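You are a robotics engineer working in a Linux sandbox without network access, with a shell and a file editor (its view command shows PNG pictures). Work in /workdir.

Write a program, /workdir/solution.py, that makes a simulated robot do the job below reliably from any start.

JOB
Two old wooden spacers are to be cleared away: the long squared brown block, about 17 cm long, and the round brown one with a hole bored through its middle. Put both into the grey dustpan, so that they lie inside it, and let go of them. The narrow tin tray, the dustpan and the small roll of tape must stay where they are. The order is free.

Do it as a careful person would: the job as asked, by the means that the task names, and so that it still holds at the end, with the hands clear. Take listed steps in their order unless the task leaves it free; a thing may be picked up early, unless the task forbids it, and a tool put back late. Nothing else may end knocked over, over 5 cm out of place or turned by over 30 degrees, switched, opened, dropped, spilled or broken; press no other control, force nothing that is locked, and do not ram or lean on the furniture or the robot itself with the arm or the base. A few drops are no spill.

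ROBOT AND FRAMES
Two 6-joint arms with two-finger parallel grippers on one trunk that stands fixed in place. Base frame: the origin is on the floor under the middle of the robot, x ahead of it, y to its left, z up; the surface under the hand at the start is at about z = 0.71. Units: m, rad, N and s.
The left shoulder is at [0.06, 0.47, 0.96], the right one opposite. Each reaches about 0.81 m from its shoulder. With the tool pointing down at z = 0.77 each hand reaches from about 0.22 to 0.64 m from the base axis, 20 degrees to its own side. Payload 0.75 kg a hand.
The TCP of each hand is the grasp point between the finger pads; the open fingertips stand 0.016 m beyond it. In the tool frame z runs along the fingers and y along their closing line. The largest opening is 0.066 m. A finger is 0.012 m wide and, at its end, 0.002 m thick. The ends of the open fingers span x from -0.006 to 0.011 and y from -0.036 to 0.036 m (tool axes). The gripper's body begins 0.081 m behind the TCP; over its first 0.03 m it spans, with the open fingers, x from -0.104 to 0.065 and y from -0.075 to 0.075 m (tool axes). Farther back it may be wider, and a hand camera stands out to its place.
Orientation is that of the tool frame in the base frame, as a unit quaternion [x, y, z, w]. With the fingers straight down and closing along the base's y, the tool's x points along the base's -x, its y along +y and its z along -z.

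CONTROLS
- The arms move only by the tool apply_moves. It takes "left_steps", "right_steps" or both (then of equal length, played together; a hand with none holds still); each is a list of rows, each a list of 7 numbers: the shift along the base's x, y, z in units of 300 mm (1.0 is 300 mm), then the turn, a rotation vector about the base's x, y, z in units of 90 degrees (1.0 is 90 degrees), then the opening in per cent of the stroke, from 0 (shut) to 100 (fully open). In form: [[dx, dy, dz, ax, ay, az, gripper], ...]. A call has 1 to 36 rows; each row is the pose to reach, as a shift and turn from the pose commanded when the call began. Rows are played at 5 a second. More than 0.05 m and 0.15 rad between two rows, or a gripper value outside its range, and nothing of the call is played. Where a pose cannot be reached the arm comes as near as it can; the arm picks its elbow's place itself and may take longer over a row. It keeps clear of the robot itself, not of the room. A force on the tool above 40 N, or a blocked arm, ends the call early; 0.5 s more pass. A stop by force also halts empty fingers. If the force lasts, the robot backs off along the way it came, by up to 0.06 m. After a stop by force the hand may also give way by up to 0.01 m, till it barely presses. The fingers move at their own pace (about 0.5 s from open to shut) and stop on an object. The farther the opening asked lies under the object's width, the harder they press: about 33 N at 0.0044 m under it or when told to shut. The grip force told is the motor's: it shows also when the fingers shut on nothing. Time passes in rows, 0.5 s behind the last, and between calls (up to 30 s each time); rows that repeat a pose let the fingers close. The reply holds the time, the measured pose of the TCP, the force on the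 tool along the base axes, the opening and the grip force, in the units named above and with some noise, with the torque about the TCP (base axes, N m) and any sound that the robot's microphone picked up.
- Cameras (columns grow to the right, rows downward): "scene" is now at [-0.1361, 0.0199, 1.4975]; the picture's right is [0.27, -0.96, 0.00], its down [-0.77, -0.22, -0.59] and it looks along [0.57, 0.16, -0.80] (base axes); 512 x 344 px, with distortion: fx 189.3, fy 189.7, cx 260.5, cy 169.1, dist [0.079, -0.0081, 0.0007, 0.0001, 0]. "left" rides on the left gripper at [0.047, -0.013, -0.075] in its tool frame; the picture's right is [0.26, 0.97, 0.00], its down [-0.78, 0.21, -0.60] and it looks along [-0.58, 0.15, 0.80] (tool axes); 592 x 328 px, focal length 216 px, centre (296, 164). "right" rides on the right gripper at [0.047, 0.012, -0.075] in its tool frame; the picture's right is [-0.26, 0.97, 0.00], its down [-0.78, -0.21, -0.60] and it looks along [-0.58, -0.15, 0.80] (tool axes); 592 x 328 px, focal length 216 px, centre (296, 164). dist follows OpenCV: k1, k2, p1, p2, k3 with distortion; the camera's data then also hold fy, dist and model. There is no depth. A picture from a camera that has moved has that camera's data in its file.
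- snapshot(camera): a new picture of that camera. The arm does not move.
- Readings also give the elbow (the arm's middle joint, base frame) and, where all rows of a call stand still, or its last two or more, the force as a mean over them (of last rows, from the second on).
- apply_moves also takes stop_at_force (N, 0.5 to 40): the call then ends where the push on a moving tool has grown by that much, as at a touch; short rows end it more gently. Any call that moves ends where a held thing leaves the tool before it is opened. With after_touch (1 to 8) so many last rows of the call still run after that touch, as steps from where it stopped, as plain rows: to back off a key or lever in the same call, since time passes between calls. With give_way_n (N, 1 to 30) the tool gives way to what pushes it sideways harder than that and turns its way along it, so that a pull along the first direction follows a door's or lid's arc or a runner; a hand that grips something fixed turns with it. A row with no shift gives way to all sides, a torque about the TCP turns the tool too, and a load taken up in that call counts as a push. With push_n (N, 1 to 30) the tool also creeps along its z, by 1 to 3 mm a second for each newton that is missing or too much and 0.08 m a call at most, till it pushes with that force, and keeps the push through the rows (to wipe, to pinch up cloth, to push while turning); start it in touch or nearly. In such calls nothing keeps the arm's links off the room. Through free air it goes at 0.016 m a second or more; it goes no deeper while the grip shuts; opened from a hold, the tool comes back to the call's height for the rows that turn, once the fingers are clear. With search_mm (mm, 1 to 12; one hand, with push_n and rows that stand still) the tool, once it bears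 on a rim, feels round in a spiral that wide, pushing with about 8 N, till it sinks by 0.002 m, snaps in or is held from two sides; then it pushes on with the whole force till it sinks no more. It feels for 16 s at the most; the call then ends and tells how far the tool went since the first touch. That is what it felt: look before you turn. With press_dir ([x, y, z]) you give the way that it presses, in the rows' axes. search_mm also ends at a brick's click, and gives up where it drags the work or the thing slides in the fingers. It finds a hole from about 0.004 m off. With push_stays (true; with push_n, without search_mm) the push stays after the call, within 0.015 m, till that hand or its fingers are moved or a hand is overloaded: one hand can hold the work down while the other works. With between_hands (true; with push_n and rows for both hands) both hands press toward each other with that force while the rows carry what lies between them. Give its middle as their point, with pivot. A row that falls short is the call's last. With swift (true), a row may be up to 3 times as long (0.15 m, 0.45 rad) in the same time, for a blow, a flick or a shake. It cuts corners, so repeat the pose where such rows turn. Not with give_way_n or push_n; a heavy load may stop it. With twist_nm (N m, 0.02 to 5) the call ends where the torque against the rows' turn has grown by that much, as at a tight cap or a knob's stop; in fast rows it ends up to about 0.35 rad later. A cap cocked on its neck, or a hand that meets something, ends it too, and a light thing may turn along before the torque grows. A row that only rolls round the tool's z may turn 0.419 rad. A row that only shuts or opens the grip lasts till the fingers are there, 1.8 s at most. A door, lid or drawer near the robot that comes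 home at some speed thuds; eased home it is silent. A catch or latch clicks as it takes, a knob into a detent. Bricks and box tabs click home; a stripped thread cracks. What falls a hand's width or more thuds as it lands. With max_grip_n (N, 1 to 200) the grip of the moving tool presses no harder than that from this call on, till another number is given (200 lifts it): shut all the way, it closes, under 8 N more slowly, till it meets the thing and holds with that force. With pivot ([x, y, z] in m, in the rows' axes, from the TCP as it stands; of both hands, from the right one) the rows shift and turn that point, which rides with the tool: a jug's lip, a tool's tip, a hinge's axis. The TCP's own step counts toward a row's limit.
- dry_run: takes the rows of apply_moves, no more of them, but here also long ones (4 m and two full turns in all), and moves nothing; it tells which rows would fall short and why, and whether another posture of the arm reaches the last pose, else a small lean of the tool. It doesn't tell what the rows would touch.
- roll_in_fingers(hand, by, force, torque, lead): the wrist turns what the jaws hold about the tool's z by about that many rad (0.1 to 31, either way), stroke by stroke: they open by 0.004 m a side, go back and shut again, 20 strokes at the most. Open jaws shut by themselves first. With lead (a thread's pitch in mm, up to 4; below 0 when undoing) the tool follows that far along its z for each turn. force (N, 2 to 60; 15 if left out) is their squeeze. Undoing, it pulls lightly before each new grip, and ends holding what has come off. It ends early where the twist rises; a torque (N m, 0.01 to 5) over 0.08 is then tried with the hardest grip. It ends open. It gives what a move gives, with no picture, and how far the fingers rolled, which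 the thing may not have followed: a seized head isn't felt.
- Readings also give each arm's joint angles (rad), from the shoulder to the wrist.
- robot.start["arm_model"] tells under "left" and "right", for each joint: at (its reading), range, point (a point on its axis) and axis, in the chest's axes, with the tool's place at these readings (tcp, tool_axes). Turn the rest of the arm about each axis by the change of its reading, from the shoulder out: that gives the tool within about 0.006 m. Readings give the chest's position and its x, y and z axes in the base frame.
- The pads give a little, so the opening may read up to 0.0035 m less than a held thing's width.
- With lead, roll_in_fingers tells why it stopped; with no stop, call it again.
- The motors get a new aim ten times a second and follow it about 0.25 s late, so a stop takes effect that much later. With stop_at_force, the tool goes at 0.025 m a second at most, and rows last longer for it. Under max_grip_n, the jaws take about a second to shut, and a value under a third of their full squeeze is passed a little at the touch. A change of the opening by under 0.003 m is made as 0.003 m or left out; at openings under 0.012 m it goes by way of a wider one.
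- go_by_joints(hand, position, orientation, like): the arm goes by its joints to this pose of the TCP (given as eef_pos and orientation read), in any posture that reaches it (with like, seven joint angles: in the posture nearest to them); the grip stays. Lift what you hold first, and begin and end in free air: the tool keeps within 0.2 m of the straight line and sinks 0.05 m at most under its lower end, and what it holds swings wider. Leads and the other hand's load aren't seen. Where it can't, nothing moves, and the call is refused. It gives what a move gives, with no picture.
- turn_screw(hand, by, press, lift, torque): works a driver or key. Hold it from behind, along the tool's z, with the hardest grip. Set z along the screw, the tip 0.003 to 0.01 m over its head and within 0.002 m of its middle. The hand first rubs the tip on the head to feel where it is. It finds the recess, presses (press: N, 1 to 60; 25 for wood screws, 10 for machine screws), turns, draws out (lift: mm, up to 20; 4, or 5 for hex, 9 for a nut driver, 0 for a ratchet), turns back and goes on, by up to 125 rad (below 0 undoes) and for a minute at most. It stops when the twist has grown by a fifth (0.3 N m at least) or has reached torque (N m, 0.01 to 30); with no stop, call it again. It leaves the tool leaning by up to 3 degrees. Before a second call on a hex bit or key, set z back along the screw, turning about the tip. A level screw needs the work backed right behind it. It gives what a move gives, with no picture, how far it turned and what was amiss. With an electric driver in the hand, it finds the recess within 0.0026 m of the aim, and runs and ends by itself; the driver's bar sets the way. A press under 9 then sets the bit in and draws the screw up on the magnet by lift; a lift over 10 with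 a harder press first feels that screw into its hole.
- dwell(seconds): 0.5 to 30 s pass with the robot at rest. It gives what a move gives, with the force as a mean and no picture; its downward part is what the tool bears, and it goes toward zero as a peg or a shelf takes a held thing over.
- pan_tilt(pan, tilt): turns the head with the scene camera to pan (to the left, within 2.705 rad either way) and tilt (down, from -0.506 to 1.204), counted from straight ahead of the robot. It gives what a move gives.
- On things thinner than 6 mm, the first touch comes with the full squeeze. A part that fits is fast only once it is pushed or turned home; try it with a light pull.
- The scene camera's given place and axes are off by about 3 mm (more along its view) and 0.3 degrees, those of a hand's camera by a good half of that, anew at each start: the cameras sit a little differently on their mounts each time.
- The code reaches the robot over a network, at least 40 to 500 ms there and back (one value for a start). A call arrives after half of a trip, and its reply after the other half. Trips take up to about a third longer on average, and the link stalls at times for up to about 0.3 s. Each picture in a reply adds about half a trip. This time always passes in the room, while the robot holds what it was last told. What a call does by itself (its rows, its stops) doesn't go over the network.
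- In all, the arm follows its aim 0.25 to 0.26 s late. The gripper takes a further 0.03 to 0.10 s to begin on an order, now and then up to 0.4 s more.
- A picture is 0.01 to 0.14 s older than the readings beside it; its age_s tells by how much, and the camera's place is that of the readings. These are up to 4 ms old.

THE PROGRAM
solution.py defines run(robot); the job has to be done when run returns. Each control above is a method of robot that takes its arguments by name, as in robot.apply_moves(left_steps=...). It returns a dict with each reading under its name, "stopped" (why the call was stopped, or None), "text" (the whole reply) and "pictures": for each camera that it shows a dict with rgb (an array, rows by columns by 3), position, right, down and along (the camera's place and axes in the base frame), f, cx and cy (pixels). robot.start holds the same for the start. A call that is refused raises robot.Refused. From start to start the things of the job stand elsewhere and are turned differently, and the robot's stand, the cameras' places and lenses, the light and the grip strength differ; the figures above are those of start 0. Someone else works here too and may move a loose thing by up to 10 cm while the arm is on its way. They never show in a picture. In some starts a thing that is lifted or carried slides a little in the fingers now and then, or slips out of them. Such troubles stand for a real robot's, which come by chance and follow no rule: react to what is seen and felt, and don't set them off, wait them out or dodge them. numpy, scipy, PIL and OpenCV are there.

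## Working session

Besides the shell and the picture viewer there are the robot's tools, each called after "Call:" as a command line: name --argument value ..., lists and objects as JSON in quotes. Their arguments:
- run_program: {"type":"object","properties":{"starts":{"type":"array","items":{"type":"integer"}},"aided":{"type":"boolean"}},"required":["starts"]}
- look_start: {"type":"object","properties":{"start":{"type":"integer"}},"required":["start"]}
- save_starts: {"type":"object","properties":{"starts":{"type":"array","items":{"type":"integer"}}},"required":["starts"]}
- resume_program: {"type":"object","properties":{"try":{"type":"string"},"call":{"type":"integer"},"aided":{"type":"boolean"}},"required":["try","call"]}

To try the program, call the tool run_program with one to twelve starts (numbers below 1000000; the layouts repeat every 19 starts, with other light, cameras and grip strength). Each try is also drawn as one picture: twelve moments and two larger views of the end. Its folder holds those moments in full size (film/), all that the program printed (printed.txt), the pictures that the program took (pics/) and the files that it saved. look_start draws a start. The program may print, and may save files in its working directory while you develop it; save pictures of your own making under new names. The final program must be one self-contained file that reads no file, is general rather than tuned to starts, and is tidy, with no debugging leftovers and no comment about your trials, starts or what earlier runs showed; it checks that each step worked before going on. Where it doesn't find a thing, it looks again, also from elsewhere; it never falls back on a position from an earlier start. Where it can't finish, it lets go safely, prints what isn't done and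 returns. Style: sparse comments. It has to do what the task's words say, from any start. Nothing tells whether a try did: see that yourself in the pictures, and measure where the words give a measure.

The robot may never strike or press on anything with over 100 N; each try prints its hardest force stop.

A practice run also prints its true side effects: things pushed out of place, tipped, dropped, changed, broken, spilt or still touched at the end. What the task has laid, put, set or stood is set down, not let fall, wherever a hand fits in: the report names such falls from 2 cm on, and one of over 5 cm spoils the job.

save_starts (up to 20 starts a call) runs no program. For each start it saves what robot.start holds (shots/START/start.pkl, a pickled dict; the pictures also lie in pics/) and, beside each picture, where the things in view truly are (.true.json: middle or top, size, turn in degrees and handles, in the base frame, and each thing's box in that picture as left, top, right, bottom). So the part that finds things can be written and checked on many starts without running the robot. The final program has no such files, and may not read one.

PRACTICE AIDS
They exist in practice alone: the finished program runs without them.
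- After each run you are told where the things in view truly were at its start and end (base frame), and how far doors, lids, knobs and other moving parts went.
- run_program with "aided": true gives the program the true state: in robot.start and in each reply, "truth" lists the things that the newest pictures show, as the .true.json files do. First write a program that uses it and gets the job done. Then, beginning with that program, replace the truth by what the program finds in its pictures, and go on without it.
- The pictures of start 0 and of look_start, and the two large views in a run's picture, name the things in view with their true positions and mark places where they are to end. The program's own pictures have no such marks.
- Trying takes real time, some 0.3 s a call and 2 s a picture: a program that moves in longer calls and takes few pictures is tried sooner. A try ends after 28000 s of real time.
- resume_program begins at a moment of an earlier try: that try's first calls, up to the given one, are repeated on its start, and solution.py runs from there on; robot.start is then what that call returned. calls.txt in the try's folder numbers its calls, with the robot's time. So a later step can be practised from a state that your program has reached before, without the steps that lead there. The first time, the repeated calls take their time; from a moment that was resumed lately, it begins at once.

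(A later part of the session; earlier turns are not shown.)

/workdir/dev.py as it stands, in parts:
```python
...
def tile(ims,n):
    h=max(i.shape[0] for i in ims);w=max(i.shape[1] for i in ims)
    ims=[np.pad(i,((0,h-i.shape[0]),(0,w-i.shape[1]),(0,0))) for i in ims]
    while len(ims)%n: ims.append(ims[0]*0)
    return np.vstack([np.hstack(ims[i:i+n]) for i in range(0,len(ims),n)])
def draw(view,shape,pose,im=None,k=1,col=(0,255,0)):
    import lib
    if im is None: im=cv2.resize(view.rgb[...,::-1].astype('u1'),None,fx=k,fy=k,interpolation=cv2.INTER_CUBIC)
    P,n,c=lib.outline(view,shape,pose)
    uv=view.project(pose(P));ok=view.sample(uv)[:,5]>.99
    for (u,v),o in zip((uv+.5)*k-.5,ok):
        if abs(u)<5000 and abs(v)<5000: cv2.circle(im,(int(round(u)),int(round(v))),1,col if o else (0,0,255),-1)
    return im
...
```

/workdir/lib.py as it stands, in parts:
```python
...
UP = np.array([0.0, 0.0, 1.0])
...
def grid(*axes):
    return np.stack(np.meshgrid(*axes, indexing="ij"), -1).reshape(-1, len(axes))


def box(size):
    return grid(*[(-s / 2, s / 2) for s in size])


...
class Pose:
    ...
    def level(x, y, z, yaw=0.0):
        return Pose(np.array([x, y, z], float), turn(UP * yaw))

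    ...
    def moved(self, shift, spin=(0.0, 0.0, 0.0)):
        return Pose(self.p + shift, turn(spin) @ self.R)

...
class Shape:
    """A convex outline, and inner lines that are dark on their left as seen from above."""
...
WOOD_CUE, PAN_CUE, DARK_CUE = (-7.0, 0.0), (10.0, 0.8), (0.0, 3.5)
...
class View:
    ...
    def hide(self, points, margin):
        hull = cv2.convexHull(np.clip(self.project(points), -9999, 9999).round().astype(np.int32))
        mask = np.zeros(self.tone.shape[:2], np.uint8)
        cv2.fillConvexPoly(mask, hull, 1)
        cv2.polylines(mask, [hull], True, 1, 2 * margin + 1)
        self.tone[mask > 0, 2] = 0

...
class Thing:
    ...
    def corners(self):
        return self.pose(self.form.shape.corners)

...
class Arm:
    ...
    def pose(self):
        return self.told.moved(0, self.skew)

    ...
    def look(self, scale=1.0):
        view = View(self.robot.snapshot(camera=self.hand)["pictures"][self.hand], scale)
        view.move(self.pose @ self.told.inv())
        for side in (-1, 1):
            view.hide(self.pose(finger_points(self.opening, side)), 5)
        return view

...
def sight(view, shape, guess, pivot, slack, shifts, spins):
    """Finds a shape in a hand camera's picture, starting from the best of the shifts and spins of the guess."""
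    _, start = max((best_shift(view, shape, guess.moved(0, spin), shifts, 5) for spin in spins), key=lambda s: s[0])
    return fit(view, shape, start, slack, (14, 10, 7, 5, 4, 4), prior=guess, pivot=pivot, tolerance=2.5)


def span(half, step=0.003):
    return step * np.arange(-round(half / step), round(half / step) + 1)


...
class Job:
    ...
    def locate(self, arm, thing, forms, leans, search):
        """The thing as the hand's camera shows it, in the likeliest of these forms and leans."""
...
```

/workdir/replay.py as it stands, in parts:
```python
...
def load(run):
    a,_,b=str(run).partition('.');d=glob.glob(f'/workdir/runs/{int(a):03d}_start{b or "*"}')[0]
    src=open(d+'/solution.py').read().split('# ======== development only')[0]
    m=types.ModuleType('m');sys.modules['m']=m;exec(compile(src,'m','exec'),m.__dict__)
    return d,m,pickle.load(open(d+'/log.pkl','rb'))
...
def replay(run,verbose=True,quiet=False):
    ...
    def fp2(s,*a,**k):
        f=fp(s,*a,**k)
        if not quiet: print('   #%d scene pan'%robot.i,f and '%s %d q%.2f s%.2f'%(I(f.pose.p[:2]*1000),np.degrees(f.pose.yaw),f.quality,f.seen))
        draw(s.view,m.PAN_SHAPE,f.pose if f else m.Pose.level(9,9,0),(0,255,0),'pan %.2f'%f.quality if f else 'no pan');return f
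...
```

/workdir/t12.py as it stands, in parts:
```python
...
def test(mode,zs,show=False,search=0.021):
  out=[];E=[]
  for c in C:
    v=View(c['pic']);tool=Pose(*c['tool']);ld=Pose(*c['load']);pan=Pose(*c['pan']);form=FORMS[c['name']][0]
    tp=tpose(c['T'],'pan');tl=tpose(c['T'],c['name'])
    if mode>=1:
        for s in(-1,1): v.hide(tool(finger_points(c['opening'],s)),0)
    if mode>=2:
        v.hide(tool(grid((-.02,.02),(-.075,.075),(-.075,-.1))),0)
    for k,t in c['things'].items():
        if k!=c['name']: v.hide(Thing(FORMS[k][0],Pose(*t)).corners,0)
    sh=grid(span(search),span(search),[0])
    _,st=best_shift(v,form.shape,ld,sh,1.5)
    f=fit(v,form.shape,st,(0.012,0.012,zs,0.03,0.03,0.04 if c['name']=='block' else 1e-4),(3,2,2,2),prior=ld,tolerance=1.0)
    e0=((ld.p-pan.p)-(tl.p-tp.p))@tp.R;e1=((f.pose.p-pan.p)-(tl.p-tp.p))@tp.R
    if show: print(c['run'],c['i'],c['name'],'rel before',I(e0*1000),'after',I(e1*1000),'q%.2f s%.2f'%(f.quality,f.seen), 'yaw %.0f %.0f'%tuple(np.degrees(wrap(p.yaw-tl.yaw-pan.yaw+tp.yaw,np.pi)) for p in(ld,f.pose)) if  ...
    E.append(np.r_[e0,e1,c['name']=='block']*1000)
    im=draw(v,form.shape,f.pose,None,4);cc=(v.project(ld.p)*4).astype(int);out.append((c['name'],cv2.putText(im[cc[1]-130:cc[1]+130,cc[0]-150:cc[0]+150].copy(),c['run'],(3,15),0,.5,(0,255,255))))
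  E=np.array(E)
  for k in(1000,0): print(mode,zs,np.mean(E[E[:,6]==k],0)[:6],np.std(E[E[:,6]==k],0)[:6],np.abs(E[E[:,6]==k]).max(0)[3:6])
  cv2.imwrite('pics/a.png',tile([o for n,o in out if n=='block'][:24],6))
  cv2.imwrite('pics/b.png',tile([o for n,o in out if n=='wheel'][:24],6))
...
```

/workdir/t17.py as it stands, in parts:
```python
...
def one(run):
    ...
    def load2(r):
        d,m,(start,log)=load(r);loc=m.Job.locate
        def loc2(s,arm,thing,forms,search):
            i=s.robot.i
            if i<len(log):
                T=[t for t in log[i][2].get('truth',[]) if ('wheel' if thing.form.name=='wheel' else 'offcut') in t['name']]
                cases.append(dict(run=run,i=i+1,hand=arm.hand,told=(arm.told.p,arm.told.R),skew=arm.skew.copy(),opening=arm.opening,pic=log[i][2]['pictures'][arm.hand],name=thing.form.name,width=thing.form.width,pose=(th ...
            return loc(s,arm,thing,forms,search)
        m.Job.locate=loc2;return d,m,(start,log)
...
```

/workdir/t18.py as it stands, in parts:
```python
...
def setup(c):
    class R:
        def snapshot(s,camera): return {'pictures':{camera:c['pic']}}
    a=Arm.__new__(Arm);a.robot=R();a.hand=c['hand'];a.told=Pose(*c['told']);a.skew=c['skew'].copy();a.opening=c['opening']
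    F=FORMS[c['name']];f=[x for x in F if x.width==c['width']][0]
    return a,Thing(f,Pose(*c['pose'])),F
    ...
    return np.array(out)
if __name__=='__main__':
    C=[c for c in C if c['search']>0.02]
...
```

Call:
run_program --starts '[1,7,6,8,4,2]' --aided true

```text
start 1: the program ran to its end; ended at 610 s after 311 calls; force stops 0; side effects: none; picture: runs/017_start1/film.png
truly, at the start (base frame, m): wood offcut middle [0.45, -0.418, 0.739], turned -90.0 degrees; dustpan middle [0.515, -0.127, 0.742], turned -174.0 degrees; bored wood wheel middle [0.331, 0.104, 0.74], turned 78.0 degrees; tin spares tray middle [0.45, -0.418, 0.73], turned 0.0 degrees; insulating tape roll middle [0.65, -0.498, 0.718], turned -90.0 degrees
truly, at the end (base frame, m): wood offcut middle [0.456, -0.404, 0.739], turned -89.0 degrees; dustpan middle [0.515, -0.127, 0.742], turned -174.0 degrees; bored wood wheel middle [0.331, 0.104, 0.74], turned 78.0 degrees; tin spares tray middle [0.45, -0.426, 0.73], turned 1.0 degrees
truly, parts that move: big pulley turns from 0 (shut) to 360 (open) degrees: 0 at the start, 0 to 0 on the way, 0 at the end
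MESS block 0 0 0.04 [0.95, 0, 0]
MESSED [('offcut', [0.453, -0.397, 0.739], -90.0, 0), (' wheel', [0.331, 0.104, 0.74], 78.0, 0)]
the fingers did not get round the block
the fingers did not get round the block
the fingers did not get round the block
the block is not where it was seen
the block is not where it was seen
the block is not where it was seen
the block is not where it was seen
not everything is in sight
the block is not where it was seen
not everything is in sight
the block is not where it was seen
not everything is in sight
the block is not where it was seen
not everything is in sight
the block is not where it was seen
not everything is in sight
the block is not where it was seen
not everything is in sight
the block is not where it was seen
not everything is in sight
Not done: not seen in the dustpan: block, wheel.
calls 285 cpu 64 t [610.1]

start 7: the program ran to its end; ended at 990 s after 400 calls; force stops 0; side effects: none; picture: runs/017_start7/film.png
truly, at the start (base frame, m): wood offcut middle [0.45, -0.366, 0.739], turned -90.0 degrees; dustpan middle [0.506, -0.008, 0.742], turned 4.0 degrees; bored wood wheel middle [0.334, 0.313, 0.74], turned 35.0 degrees; tin spares tray middle [0.45, -0.366, 0.73], turned 0.0 degrees
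truly, at the end (base frame, m): wood offcut middle [0.482, -0.342, 0.731], turned -88.0 degrees; dustpan middle [0.506, -0.008, 0.742], turned 4.0 degrees; bored wood wheel middle [0.334, 0.313, 0.74], turned 35.0 degrees; tin spares tray middle [0.49, -0.356, 0.73], turned 0.0 degrees
MESS block 0 0.012 0.045 [0.9, 0, 0]
MESSED [('offcut', [0.444, -0.353, 0.731], -88.0, 90), (' wheel', [0.334, 0.313, 0.74], 35.0, 0)]
the block lies on its other side
the fingers did not get round the block
the block lies on its other side
the fingers did not get round the block
the block lies on its other side
the fingers did not get round the block
the block lies on its other side
the fingers did not get round the block
the block lies on its other side
the fingers did not get round the block
the block lies on its other side
the fingers did not get round the block
the block lies on its other side
the fingers did not get round the block
the block lies on its other side
the fingers did not get round the block
the block lies on its other side
the fingers did not get round the block
the block lies on its other side
the fingers did not get round the block
Not done: not seen in the dustpan: block, wheel.
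calls 374 cpu 68 t [988.9]

start 6: the program ran to its end; ended at 715 s after 350 calls; force stops 3, the hardest at 40 N; side effects: none; picture: runs/017_start6/film.png
truly, at the start (base frame, m): wood offcut middle [0.5, -0.273, 0.739], turned -90.0 degrees; dustpan middle [0.561, 0.08, 0.742], turned 174.0 degrees; bored wood wheel middle [0.581, 0.349, 0.74], turned -137.0 degrees; tin spares tray middle [0.5, -0.273, 0.73], turned 0.0 degrees
truly, at the end (base frame, m): wood offcut middle [0.509, -0.307, 0.731], turned -94.0 degrees; dustpan middle [0.561, 0.08, 0.742], turned 174.0 degrees; bored wood wheel middle [0.581, 0.349, 0.74], turned -137.0 degrees; tin spares tray middle [0.494, -0.322, 0.73], turned 2.0 degrees
MESS block 0 0.02 0.045 [0, 0, 0.5]
MESSED [('offcut', [0.512, -0.283, 0.731], 97.0, 90), (' wheel', [0.581, 0.349, 0.74], -137.0, 0)]
the fingers did not get round the block
the block lies on its other side
the fingers did not get round the block
the block lies on its other side
the fingers did not get round the block
the block lies on its other side
the fingers did not get round the block
the block lies on its other side
the fingers did not get round the block
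the block lies on its other side
the fingers did not get round the block
the block lies on its other side
the fingers did not get round the block
the block lies on its other side
the fingers did not get round the block
the block lies on its other side
the fingers did not get round the block
the block lies on its other side
the fingers did not get round the block
the block lies on its other side
Not done: not seen in the dustpan: block, wheel.
calls 325 cpu 51 t [714.6]

start 8: the program ran to its end; ended at 179 s after 92 calls; force stops 0; side effects: none; picture: runs/017_start8/film.png
truly, at the start (base frame, m): wood offcut middle [0.396, -0.37, 0.739], turned -90.0 degrees; dustpan middle [0.466, -0.022, 0.742], turned 71.0 degrees; bored wood wheel middle [0.408, 0.312, 0.74], turned 177.0 degrees; tin spares tray middle [0.396, -0.37, 0.73], turned 0.0 degrees
truly, at the end (base frame, m): wood offcut middle [0.411, 0.052, 0.74], turned 158.0 degrees; dustpan middle [0.466, -0.022, 0.742], turned 71.0 degrees; bored wood wheel middle [0.506, 0.028, 0.744], turned -84.0 degrees; tin spares tray middle [0.396, -0.37, 0.73], turned 0.0 degrees
MESS block 0.075 0 0.045 [0, 0, 0]
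MESSED [('offcut', [0.464, -0.365, 0.76], -82.0, 14), (' wheel', [0.408, 0.312, 0.74], 177.0, 0)]
Both lie in the dustpan.
calls 67 cpu 9 t [178.4]

start 4: the program ran to its end; ended at 590 s after 301 calls; force stops 0; side effects: none; picture: runs/017_start4/film.png
truly, at the start (base frame, m): wood offcut middle [0.45, -0.257, 0.739], turned -90.0 degrees; dustpan middle [0.418, 0.004, 0.742], turned -73.0 degrees; bored wood wheel middle [0.359, 0.373, 0.74], turned 133.0 degrees; tin spares tray middle [0.45, -0.257, 0.73], turned 0.0 degrees
truly, at the end (base frame, m): wood offcut middle [0.451, -0.246, 0.731], turned -92.0 degrees; dustpan middle [0.418, 0.004, 0.742], turned -73.0 degrees; bored wood wheel middle [0.359, 0.373, 0.74], turned 133.0 degrees; tin spares tray middle [0.448, -0.261, 0.73], turned -1.0 degrees
MESS block 0 0.04 0.045 [0, 0, 0]
MESSED [('offcut', [0.452, -0.247, 0.731], -91.0, 90), (' wheel', [0.359, 0.373, 0.74], 133.0, 0)]
the block lies on its other side
the fingers did not get round the block
the block lies on its other side
the fingers did not get round the block
the block lies on its other side
the fingers did not get round the block
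the block lies on its other side
the fingers did not get round the block
the block lies on its other side
the fingers did not get round the block
the block lies on its other side
the fingers did not get round the block
the block lies on its other side
the fingers did not get round the block
the block lies on its other side
the fingers did not get round the block
the block lies on its other side
the fingers did not get round the block
the block lies on its other side
the fingers did not get round the block
Not done: not seen in the dustpan: block, wheel.
calls 275 cpu 48 t [590.0]

start 2: the program ran to its end; ended at 561 s after 271 calls; force stops 0; side effects: none; picture: runs/017_start2/film.png
truly, at the start (base frame, m): wood offcut middle [0.45, -0.362, 0.739], turned -90.0 degrees; dustpan middle [0.519, -0.059, 0.742], turned 151.0 degrees; bored wood wheel middle [0.304, 0.239, 0.74], turned -157.0 degrees; tin spares tray middle [0.45, -0.362, 0.73], turned 0.0 degrees
truly, at the end (base frame, m): wood offcut middle [0.461, -0.356, 0.731], turned -31.0 degrees; dustpan middle [0.519, -0.059, 0.742], turned 151.0 degrees; bored wood wheel middle [0.304, 0.239, 0.74], turned -157.0 degrees; tin spares tray middle [0.453, -0.356, 0.73], turned 1.0 degrees
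MESS block 0 -0.015 0.04 [-0.6, 0, 0]
MESSED [('offcut', [0.459, -0.365, 0.731], -59.0, 90), (' wheel', [0.304, 0.239, 0.74], -157.0, 0)]
the block lies on its other side
the fingers did not get round the block
the block lies on its other side
the fingers did not get round the block
the block lies on its other side
the fingers did not get round the block
the block lies on its other side
the fingers did not get round the block
the block lies on its other side
the fingers did not get round the block
the block lies on its other side
the fingers did not get round the block
the block lies on its other side
the fingers did not get round the block
the block lies on its other side
the fingers did not get round the block
the block lies on its other side
the fingers did not get round the block
the block lies on its other side
the fingers did not get round the block
Not done: not seen in the dustpan: block, wheel.
calls 245 cpu 57 t [560.3]
```

```bash
cd /workdir && python3 replay.py 17.1 -v 2>&1 | cut -c1-200 | head -100
```

```text
   #2 scene block 456,-404,737 -3 q0.54 w0.035
   #2 scene wheel 327,101,742 0 q0.99 w0.043
   #2 scene pan 512,-129 -173 q0.94 s1.00
   PLAN block r c=2.7 tilt 0 off [-0.01  0.  ] lean 0 reach 0.392>0.483 bend 0.7>0.9 roll 0.2>0.5 at [0.045 0.074]
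#3 r grasp/travel at 440,-405,880 cmd 189,120,-133 got 183,118,-133 F -13,-4,2 M 2.4 op 52.0 r 0.405 | 13,8,-141 y-90 t0 
#4 r grasp/nudge at 450,-402,843 cmd 7,2,-40 got 10,3,-37 F 2,1,6 M 2.4 op 52.0 r 0.402 | 3,5,-104 y-90 t0 
   #5 sight block q 1.00 seen 0.74 -4,5,-1 rot 0,0,2 rel 2,3,-107
   #5 sight block q 0.78 seen 0.67 -17,6,-18 rot 0,3,3 rel -10,4,-102
   #5 sight block q 0.83 seen 0.65 -1,8,-8 rot 0,-1,0 rel 5,6,-92
   #5 sight block q 0.71 seen 0.62 7,10,1 rot 0,0,3 rel 13,8,-113
   #5 sight block q 0.68 seen 0.65 -24,-3,2 rot -1,2,2 rel -17,-5,-89
   #5 sight block q 0.74 seen 0.53 7,14,0 rot 0,-1,0 rel 13,12,-91
#6 r grasp/nudge at 444,-399,809 cmd -7,3,-34 got -6,3,-35 F 4,0,6 M 2.1 op 52.0 r 0.393 | 9,2,-70 y-90 t0 
#7 r grasp/nudge at 443,-398,787 cmd -1,1,-21 got -1,1,-22 F 4,0,6 M 2.2 op 52.0 r 0.391 | 10,1,-48 y-90 t0 
   #8 sight block q 1.00 seen 0.82 2,1,-1 rot 0,0,0 rel 13,0,-51
#9 r settle/nudge at 442,-398,784 cmd 2,1,0 got -1,0,-3 F -13,-2,4 M 1.8 op 52.0 r 0.391 | 11,1,-45 y-90 t0 
#10 r settle/nudge at 445,-397,784 cmd 3,1,0 got 4,2,-1 F -13,-3,3 M 1.6 op 52.0 r 0.394 | 8,0,-44 y-90 t0 
#11 r advance/nudge at 448,-396,775 cmd 0,-1,-12 got 3,0,-8 F 2,1,5 M 2.0 op 52.0 r 0.394 | 5,-1,-36 y-90 t0 
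#12 r advance/nudge at 447,-397,765 cmd -3,-1,-13 got -1,-1,-10 F 3,0,15 M 6.0 op 52.0 r 0.394 | 6,0,-26 y-90 t0 
#13 r advance/nudge at 446,-397,761 cmd -2,0,-8 got -1,0,-4 F 3,1,4 M 1.8 op 52.0 r 0.394 | 7,0,-22 y-90 t0 
#14 r advance/nudge at 442,-397,741 cmd -1,-1,-12 got -4,-1,-20 F 4,1,7 M 2.7 op 52.2 r 0.392 | 11,0,-2 y-90 t0 
#15 r grasp/set_jaws at 442,-397,741 cmd 0,0,0 got 0,0,0 F 1,1,6 M 2.5 op 37.6 r 0.392 | 11,-2,-2 y-90 t0 
#16 r draw_off_wall/set_jaws at 442,-397,741 cmd 0,0,0 got 0,0,0 F 0,1,0 M -0.1 op 52.4 r 0.392 | 11,-2,-2 y-90 t0 
#17 r draw_off_wall/nudge at 440,-398,757 cmd 6,0,31 got -2,-2,17 F 5,2,-10 M -3.9 op 52.4 r 0.392 | 13,-1,-18 y-90 t0 
#18 r draw_off_wall/set_jaws at 439,-399,758 cmd 0,0,0 got -1,0,1 F 10,2,-9 M -3.6 op 37.6 r 0.391 | 14,-2,-19 y-90 t0 
#19 r draw_off_wall/set_jaws at 439,-399,758 cmd 0,0,0 got 0,0,0 F 8,2,-9 M -3.4 op 52.4 r 0.391 | 13,-2,-19 y-90 t0 
#20 r draw_off_wall/nudge at 444,-398,766 cmd 6,2,10 got 5,1,8 F -1,1,-9 M -3.6 op 52.4 r 0.394 | 8,-3,-27 y-90 t0 
#21 r draw_off_wall/set_jaws at 446,-398,767 cmd 0,0,0 got 2,0,1 F 10,2,-4 M -1.7 op 34.4 r 0.394 | 8,0,-28 y-90 t0 
#22 r settle/nudge at 446,-402,767 cmd 0,-6,1 got 1,-5,0 F 14,3,-5 M -2.2 op 34.4 r 0.394 | 9,-1,-27 y-90 t0 
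#23 r let_go/set_jaws at 447,-403,769 cmd 0,0,0 got 1,-1,2 F 7,2,-8 M -3.1 op 52.4 r 0.394 | 8,0,-30 y-90 t0 
#24 r rise/nudge at 446,-403,818 cmd 0,0,51 got -1,0,49 F 0,0,-10 M -3.8 op 52.4 r 0.398 | 9,0,-79 y-90 t0 
#25 r rise/nudge at 448,-402,859 cmd 0,0,42 got 2,1,41 F 0,0,-10 M -3.9 op 52.4 r 0.408 | 7,-1,-120 y-90 t0 
the fingers did not get round the block
#26 r park/travel at 259,-519,1014 cmd -198,-118,141 got -189,-117,155 F 10,-1,0 M -2.4 op 52.4 r 0.323 | 196,116,-275 y-90 t0 
   #28 scene block 456,-406,737 -1 q0.55 w0.035
   #28 scene wheel 327,101,742 0 q0.99 w0.043
   #28 scene pan 512,-129 -173 q0.96 s1.00
   PLAN block r c=2.7 tilt 0 off [-0.01  0.  ] lean 0 reach 0.391>0.483 bend 0.7>0.9 roll 0.2>0.5 at [0.045 0.074]
#29 r grasp/travel at 439,-408,882 cmd 187,113,-134 got 180,111,-132 F -12,-3,1 M 2.0 op 52.4 r 0.403 | 16,5,-142 y-90 t0 
#30 r grasp/nudge at 450,-404,842 cmd 7,2,-42 got 12,4,-40 F 1,-1,6 M 2.4 op 52.4 r 0.402 | 5,1,-103 y-90 t0 
   #31 sight block q 1.00 seen 0.77 -1,1,-1 rot 0,0,1 rel 5,-1,-106
   #31 sight block q 0.89 seen 0.68 -14,2,-18 rot 1,3,2 rel -9,0,-100
   #31 sight block q 0.81 seen 0.67 4,3,-11 rot 0,-2,-2 rel 9,2,-93
   #31 sight block q 0.60 seen 0.74 9,6,2 rot 0,-1,1 rel 14,4,-111
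   #31 sight block q 0.70 seen 0.65 -21,-7,1 rot -1,2,0 rel -15,-9,-88
   #31 sight block q 0.68 seen 0.71 5,-7,4 rot -1,-1,1 rel 10,-9,-85
#32 r grasp/nudge at 445,-405,809 cmd -5,0,-33 got -5,-1,-33 F 2,0,6 M 2.4 op 52.4 r 0.394 | 10,2,-70 y-90 t0 
#33 r grasp/nudge at 445,-405,787 cmd 0,0,-22 got 0,0,-22 F 2,0,6 M 2.3 op 52.4 r 0.393 | 10,2,-48 y-90 t0 
   #34 sight block q 1.00 seen 0.80 1,1,0 rot 0,0,0 rel 12,2,-52
#35 r advance/nudge at 444,-405,776 cmd 2,2,-10 got -1,0,-12 F -8,-2,6 M 2.4 op 52.4 r 0.393 | 11,2,-36 y-90 t0 
#36 r advance/nudge at 447,-402,763 cmd 3,1,-13 got 3,2,-12 F -8,-2,6 M 2.2 op 52.4 r 0.393 | 8,-1,-24 y-90 t0 
#37 r advance/nudge at 446,-402,746 cmd 0,-1,-14 got -1,0,-17 F -9,-1,6 M 2.4 op 52.4 r 0.394 | 9,-1,-7 y-90 t0 
#38 r grasp/set_jaws at 447,-401,746 cmd 0,0,0 got 1,1,0 F -8,-1,8 M 2.9 op 37.6 r 0.395 | 8,-2,-7 y-90 t0 
#39 r let_go/set_jaws at 447,-401,746 cmd 0,0,0 got 0,0,0 F -2,-1,0 M -0.0 op 52.4 r 0.395 | 8,-2,-7 y-90 t0 
#40 r rise/nudge at 445,-403,791 cmd 3,1,58 got -2,-2,44 F 0,0,-9 M -3.6 op 52.4 r 0.396 | 10,0,-52 y-90 t0 
#41 r rise/nudge at 448,-403,859 cmd 0,0,69 got 3,0,68 F 0,0,-9 M -3.7 op 52.4 r 0.410 | 7,0,-120 y-90 t0 
the fingers did not get round the block
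#42 r park/travel at 258,-519,1014 cmd -198,-117,141 got -190,-116,155 F 10,-1,2 M -2.3 op 52.4 r 0.323 | 197,116,-275 y-90 t0 
   #44 scene block None
   #44 scene wheel 327,101,742 0 q0.99 w0.043
   #44 scene pan 512,-129 -173 q0.95 s1.00
   #46 scene block None
   #48 scene block 457,-404,737 0 q0.61 w0.035
   PLAN block r c=2.7 tilt 0 off [-0.01  0.  ] lean 0 reach 0.393>0.483 bend 0.7>0.9 roll 0.2>0.5 at [0.045 0.074]
#49 r grasp/travel at 440,-407,880 cmd 189,115,-134 got 182,112,-134 F -12,-3,1 M 2.0 op 52.4 r 0.403 | 15,4,-141 y-90 t0 
#50 r grasp/nudge at 450,-404,842 cmd 7,2,-40 got 10,3,-38 F -3,0,6 M 2.5 op 52.4 r 0.403 | 5,1,-103 y-90 t0 
   #51 sight block q 1.00 seen 0.76 -4,0,3 rot 0,0,0 rel 2,-1,-103
   #51 sight block q 0.82 seen 0.67 -16,0,-16 rot 0,3,1 rel -10,0,-98
   #51 sight block q 0.75 seen 0.66 -1,0,-4 rot 0,0,0 rel 5,-1,-87
   #51 sight block q 0.56 seen 0.80 10,4,1 rot 0,-1,0 rel 16,3,-112
   #51 sight block q 0.65 seen 0.65 -22,-8,1 rot -1,0,-1 rel -16,-9,-89
   #51 sight block q 0.65 seen 0.61 9,9,1 rot 0,-1,-3 rel 15,8,-89
#52 r grasp/nudge at 445,-403,814 cmd -8,0,-30 got -5,0,-28 F 2,0,6 M 2.2 op 52.4 r 0.394 | 10,0,-75 y-90 t0 
#53 r grasp/nudge at 442,-404,790 cmd -3,-1,-24 got -4,-1,-25 F 2,0,6 M 2.1 op 52.4 r 0.389 | 13,1,-50 y-90 t0 
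   #54 sight block q 1.00 seen 0.79 0,1,-1 rot 0,0,0 rel 11,1,-51
#55 r advance/nudge at 443,-402,777 cmd 1,1,-13 got 1,2,-12 F 3,-1,6 M 2.3 op 52.4 r 0.389 | 12,-1,-38 y-90 t0 
#56 r advance/nudge at 441,-402,764 cmd 0,-1,-13 got -1,0,-13 F 0,0,6 M 2.2 op 52.4 r 0.389 | 14,-1,-25 y-90 t0 
#57 r advance/nudge at 442,-402,751 cmd 1,0,-12 got 1,0,-13 F -1,0,6 M 2.5 op 52.4 r 0.389 | 13,-1,-12 y-90 t0 
#58 r grasp/set_jaws at 442,-402,750 cmd 0,0,0 got 0,0,-1 F -2,1,7 M 2.9 op 37.6 r 0.389 | 14,-2,-11 y-89 t0 
#59 r let_go/set_jaws at 442,-402,750 cmd 0,0,0 got 0,0,0 F 1,-1,-1 M -0.5 op 52.4 r 0.389 | 14,-2,-11 y-89 t0 
#60 r rise/nudge at 437,-403,791 cmd 3,1,57 got -5,-1,41 F 0,1,-10 M -4.0 op 52.4 r 0.389 | 19,-1,-52 y-89 t0 
#61 r rise/nudge at 443,-402,801 cmd 5,1,9 got 6,1,10 F 6,1,-8 M -3.4 op 52.4 r 0.391 | 13,-2,-62 y-89 t0 
#62 r rise/nudge at 445,-403,859 cmd 0,0,59 got 2,0,58 F 1,0,-9 M -3.7 op 52.4 r 0.402 | 11,-1,-120 y-89 t0 
the fingers did not get round the block
#63 r park/travel at 259,-519,1012 cmd -195,-117,141 got -185,-116,153 F 10,-1,0 M -2.6 op 52.4 r 0.323 | 197,115,-273 y-89 t0 
   #65 scene block 566,-709,737 94 q0.58 w0.035
   #65 scene wheel 327,101,742 0 q0.99 w0.043
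   #65 scene pan 512,-129 -173 q0.92 s1.00
   PLAN block r c=2.9 tilt 10 off [-0.001  0.   ] lean 0 reach 0.543>0.460 bend 1.0>0.7 roll 1.2>0.6 at [0.045 0.074]
#66 r grasp/travel at 560,-682,876 cmd 305,-166,-135 got 301,-163,-136 F -19,8,0 M 2.1 op 52.4 r 0.542 | -104,278,-137 y-89 t0 
#67 r grasp/nudge at 565,-693,840 cmd 5,-10,-38 got 5,-11,-36 F -4,1,4 M 2.7 op 52.4 r 0.542 | -109,289,-101 y-89 t0 
   #68 sight block q 0.04 seen 0.62 13,3,0 rot 0,0,0 rel 14,-13,-103
   #68 sight block q 0.04 seen 0.62 12,-1,1 rot 0,-1,-1 rel 13,-16,-80
   #68 sight block q 0.06 seen 0.61 13,-6,1 rot -1,0,-5 rel 14,-22,-79
   #68 sight block q 0.04 seen 0.57 13,1,0 rot 0,-1,-1 rel 15,-15,-111
   #68 sight block q 0.07 seen 0.52 17,8,-2 rot 1,-1,-1 rel 19,-8,-90
   #68 sight block q 0.04 seen 0.51 19,3,0 rot 0,0,-3 rel 20,-13,-88
#69 r let_go/set_jaws at 565,-693,840 cmd 0,0,0 got 0,0,0 F 0,0,4 M 2.3 op 52.4 r 0.542 | -109,289,-101 y-89 t0 
#70 r rise/nudge at 563,-692,851 cmd 3,-1,38 got -2,1,12 F 1,1,-8 M -4.5 op 52.4 r 0.543 | -107,288,-112 y-89 t0 
#71 r rise/nudge at 565,-693,860 cmd 2,-1,9 got 2,-1,9 F 6,-2,-7 M -4.5 op 52.4 r 0.546 | -109,289,-121 y-89 t0 
```

View /workdir/pics/a.png

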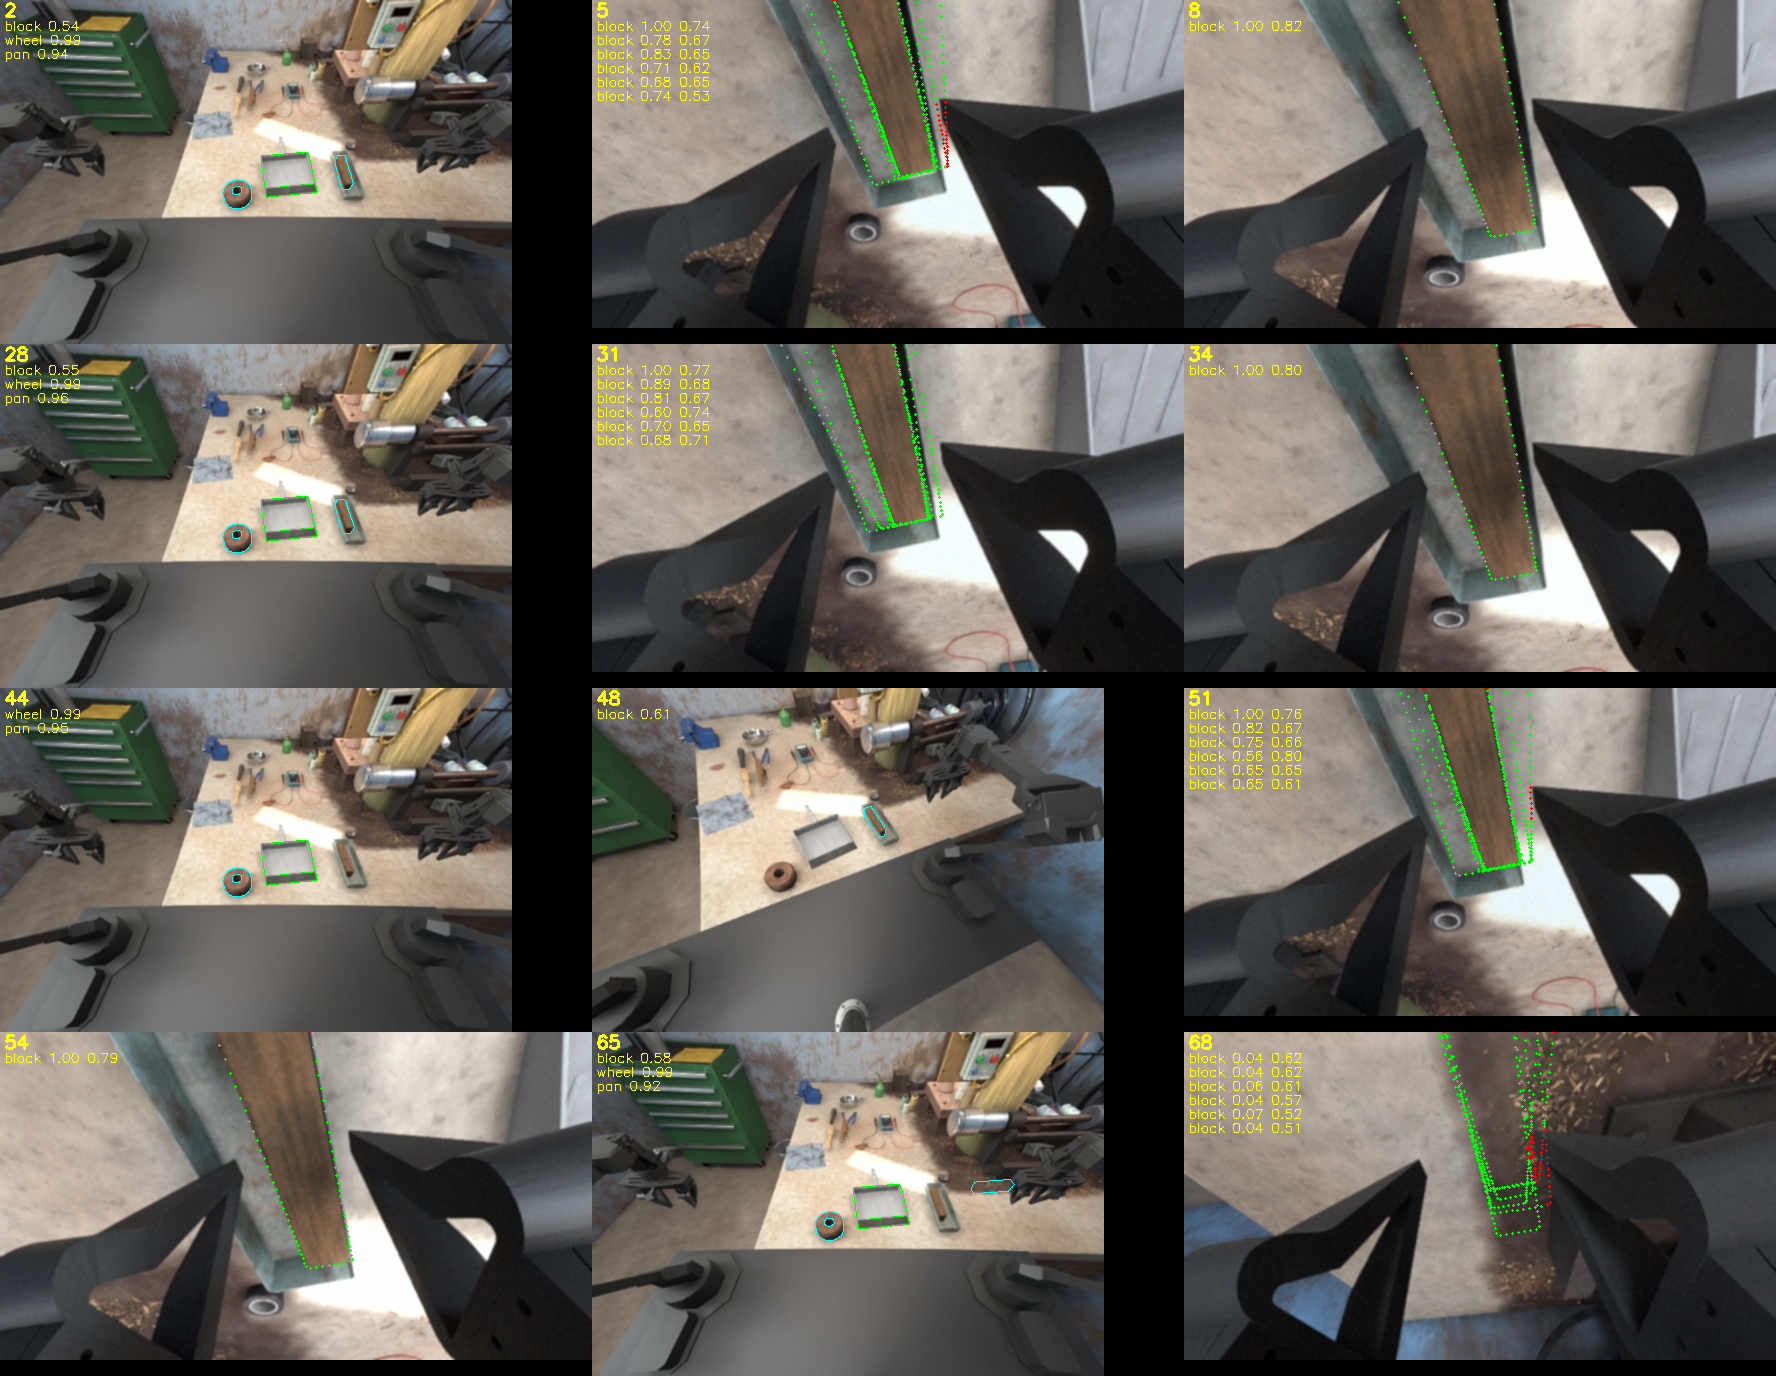

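```bash
cd /workdir && sed -i "s/def loc2(s,arm,thing,forms,search):/def loc2(s,arm,thing,forms,*rest):/; s/            i=s.robot.i$/            i=s.robot.i;search=rest[-1]/; s/return loc(s,arm,thing,forms,search)/return loc(s,arm,thing,forms,*rest)/" t17.py && time python3 t17.py l2.pkl 17 && python3 - <<'E'
import pickle,glob
for f in('l1.pkl','l2.pkl'):
    C=pickle.load(open(f,'rb'));logs={}
    for c in C:
        a,b=c['run'].split('.');g='runs/%03d_start%s'%(int(a),b)
        if g not in logs: logs={g:pickle.load(open(g+'/log.pkl','rb'))[1]}
        T=[t for t in logs[g][c['i']-1][2]['truth'] if 'tray' in t['name']];c['tray']=T and T[0]
    pickle.dump(C,open(f,'wb'))
E
```

```text
140
real	4m25.746s
user	8m15.719s
sys	0m0.638s
```

```bash
cd /workdir && cat > t19.py <<'E'
from lib import *
from t18 import setup
from dev import draw,tile
import pickle,sys
from multiprocessing import Pool
np.set_printoptions(precision=1,suppress=True,linewidth=220)
TRAY=np.array([0.27,0.085,0.04])
TS=Shape(box(TRAY),eval(sys.argv[1]) if len(sys.argv)>1 else PAN_CUE)
C=[c for f in('l1.pkl','l2.pkl') for c in pickle.load(open(f,'rb')) if c['name']=='block' and c['search']>.02 and c['truth'] and not(c['run']=='13.3' and c['i']>60) and not (c['run'][:2]=='17' and c['i']>130)]
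def one(c):
    arm,thing,forms=setup(c);job=Job.__new__(Job);job.forms={}
    f=forms[int(c['truth']['tilt']>60)];thing=Thing(f,thing.pose.moved(UP*(f.size[2]-thing.form.size[2])/2))
    try: block=job.locate(arm,thing,[f],[],0.03)
    except Trouble: return None
    view=arm.look()
    guess=Pose.level(*block.pose.p[:2],block.corners[:,2].min()+0.016,block.pose.yaw)
    view.hide(block.corners,2)
    r=sight(view,TS,guess,block.pose.p,(0.04,0.03,0.002,0.01,0.01,0.15),grid(span(0.054,0.006),span(0.027),[0])@guess.R.T,span(0.15,0.05)[:,None]*UP)
    est=(block.pose.p-r.pose.p);t=c['tray'];tru=np.array(c['truth']['centre'])-t['centre'] if t else np.full(3,9)
    im=draw(view,TS,r.pose);cv2.putText(im,'%s %d q%.2f'%(c['run'],c['i'],r.quality),(5,20),0,.7,(0,255,255),2)
    return r.quality,r.seen,est[:2]*1000,tru[:2]*1000,im
if __name__=='__main__':
    O=Pool(2).map(one,C);bad=[];E=[]
    for c,o in zip(C,O):
        if o is None: continue
        q,s,e,t,im=o;inside=abs(t[1])<40 and abs(t[0])<80
        if inside: E.append([q,*(e-t)])
        if (inside and (q<.7 or abs(e[1]-t[1])>3.5)) or (not inside and q>.4): print(c['run'],c['i'],'q%.2f s%.2f'%(q,s),e,t);bad.append(im)
    E=np.array(E);print(len(E),np.percentile(E[:,0],[0,10,50])*100,E.mean(0),E.std(0))
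    cv2.imwrite('pics/a.png',tile((bad+[o[4] for o in O if o])[:12],3))
E
time python3 t19.py
```

```text
17.8 5 q0.33 s0.37 [35.4  4.7] [68.  5.]
88 [32.7 81.7 95.9] [ 0.9 -2.   0.2] [0.1 4.1 0.6]
real	0m5.801s
user	0m9.693s
sys	0m0.583s
```

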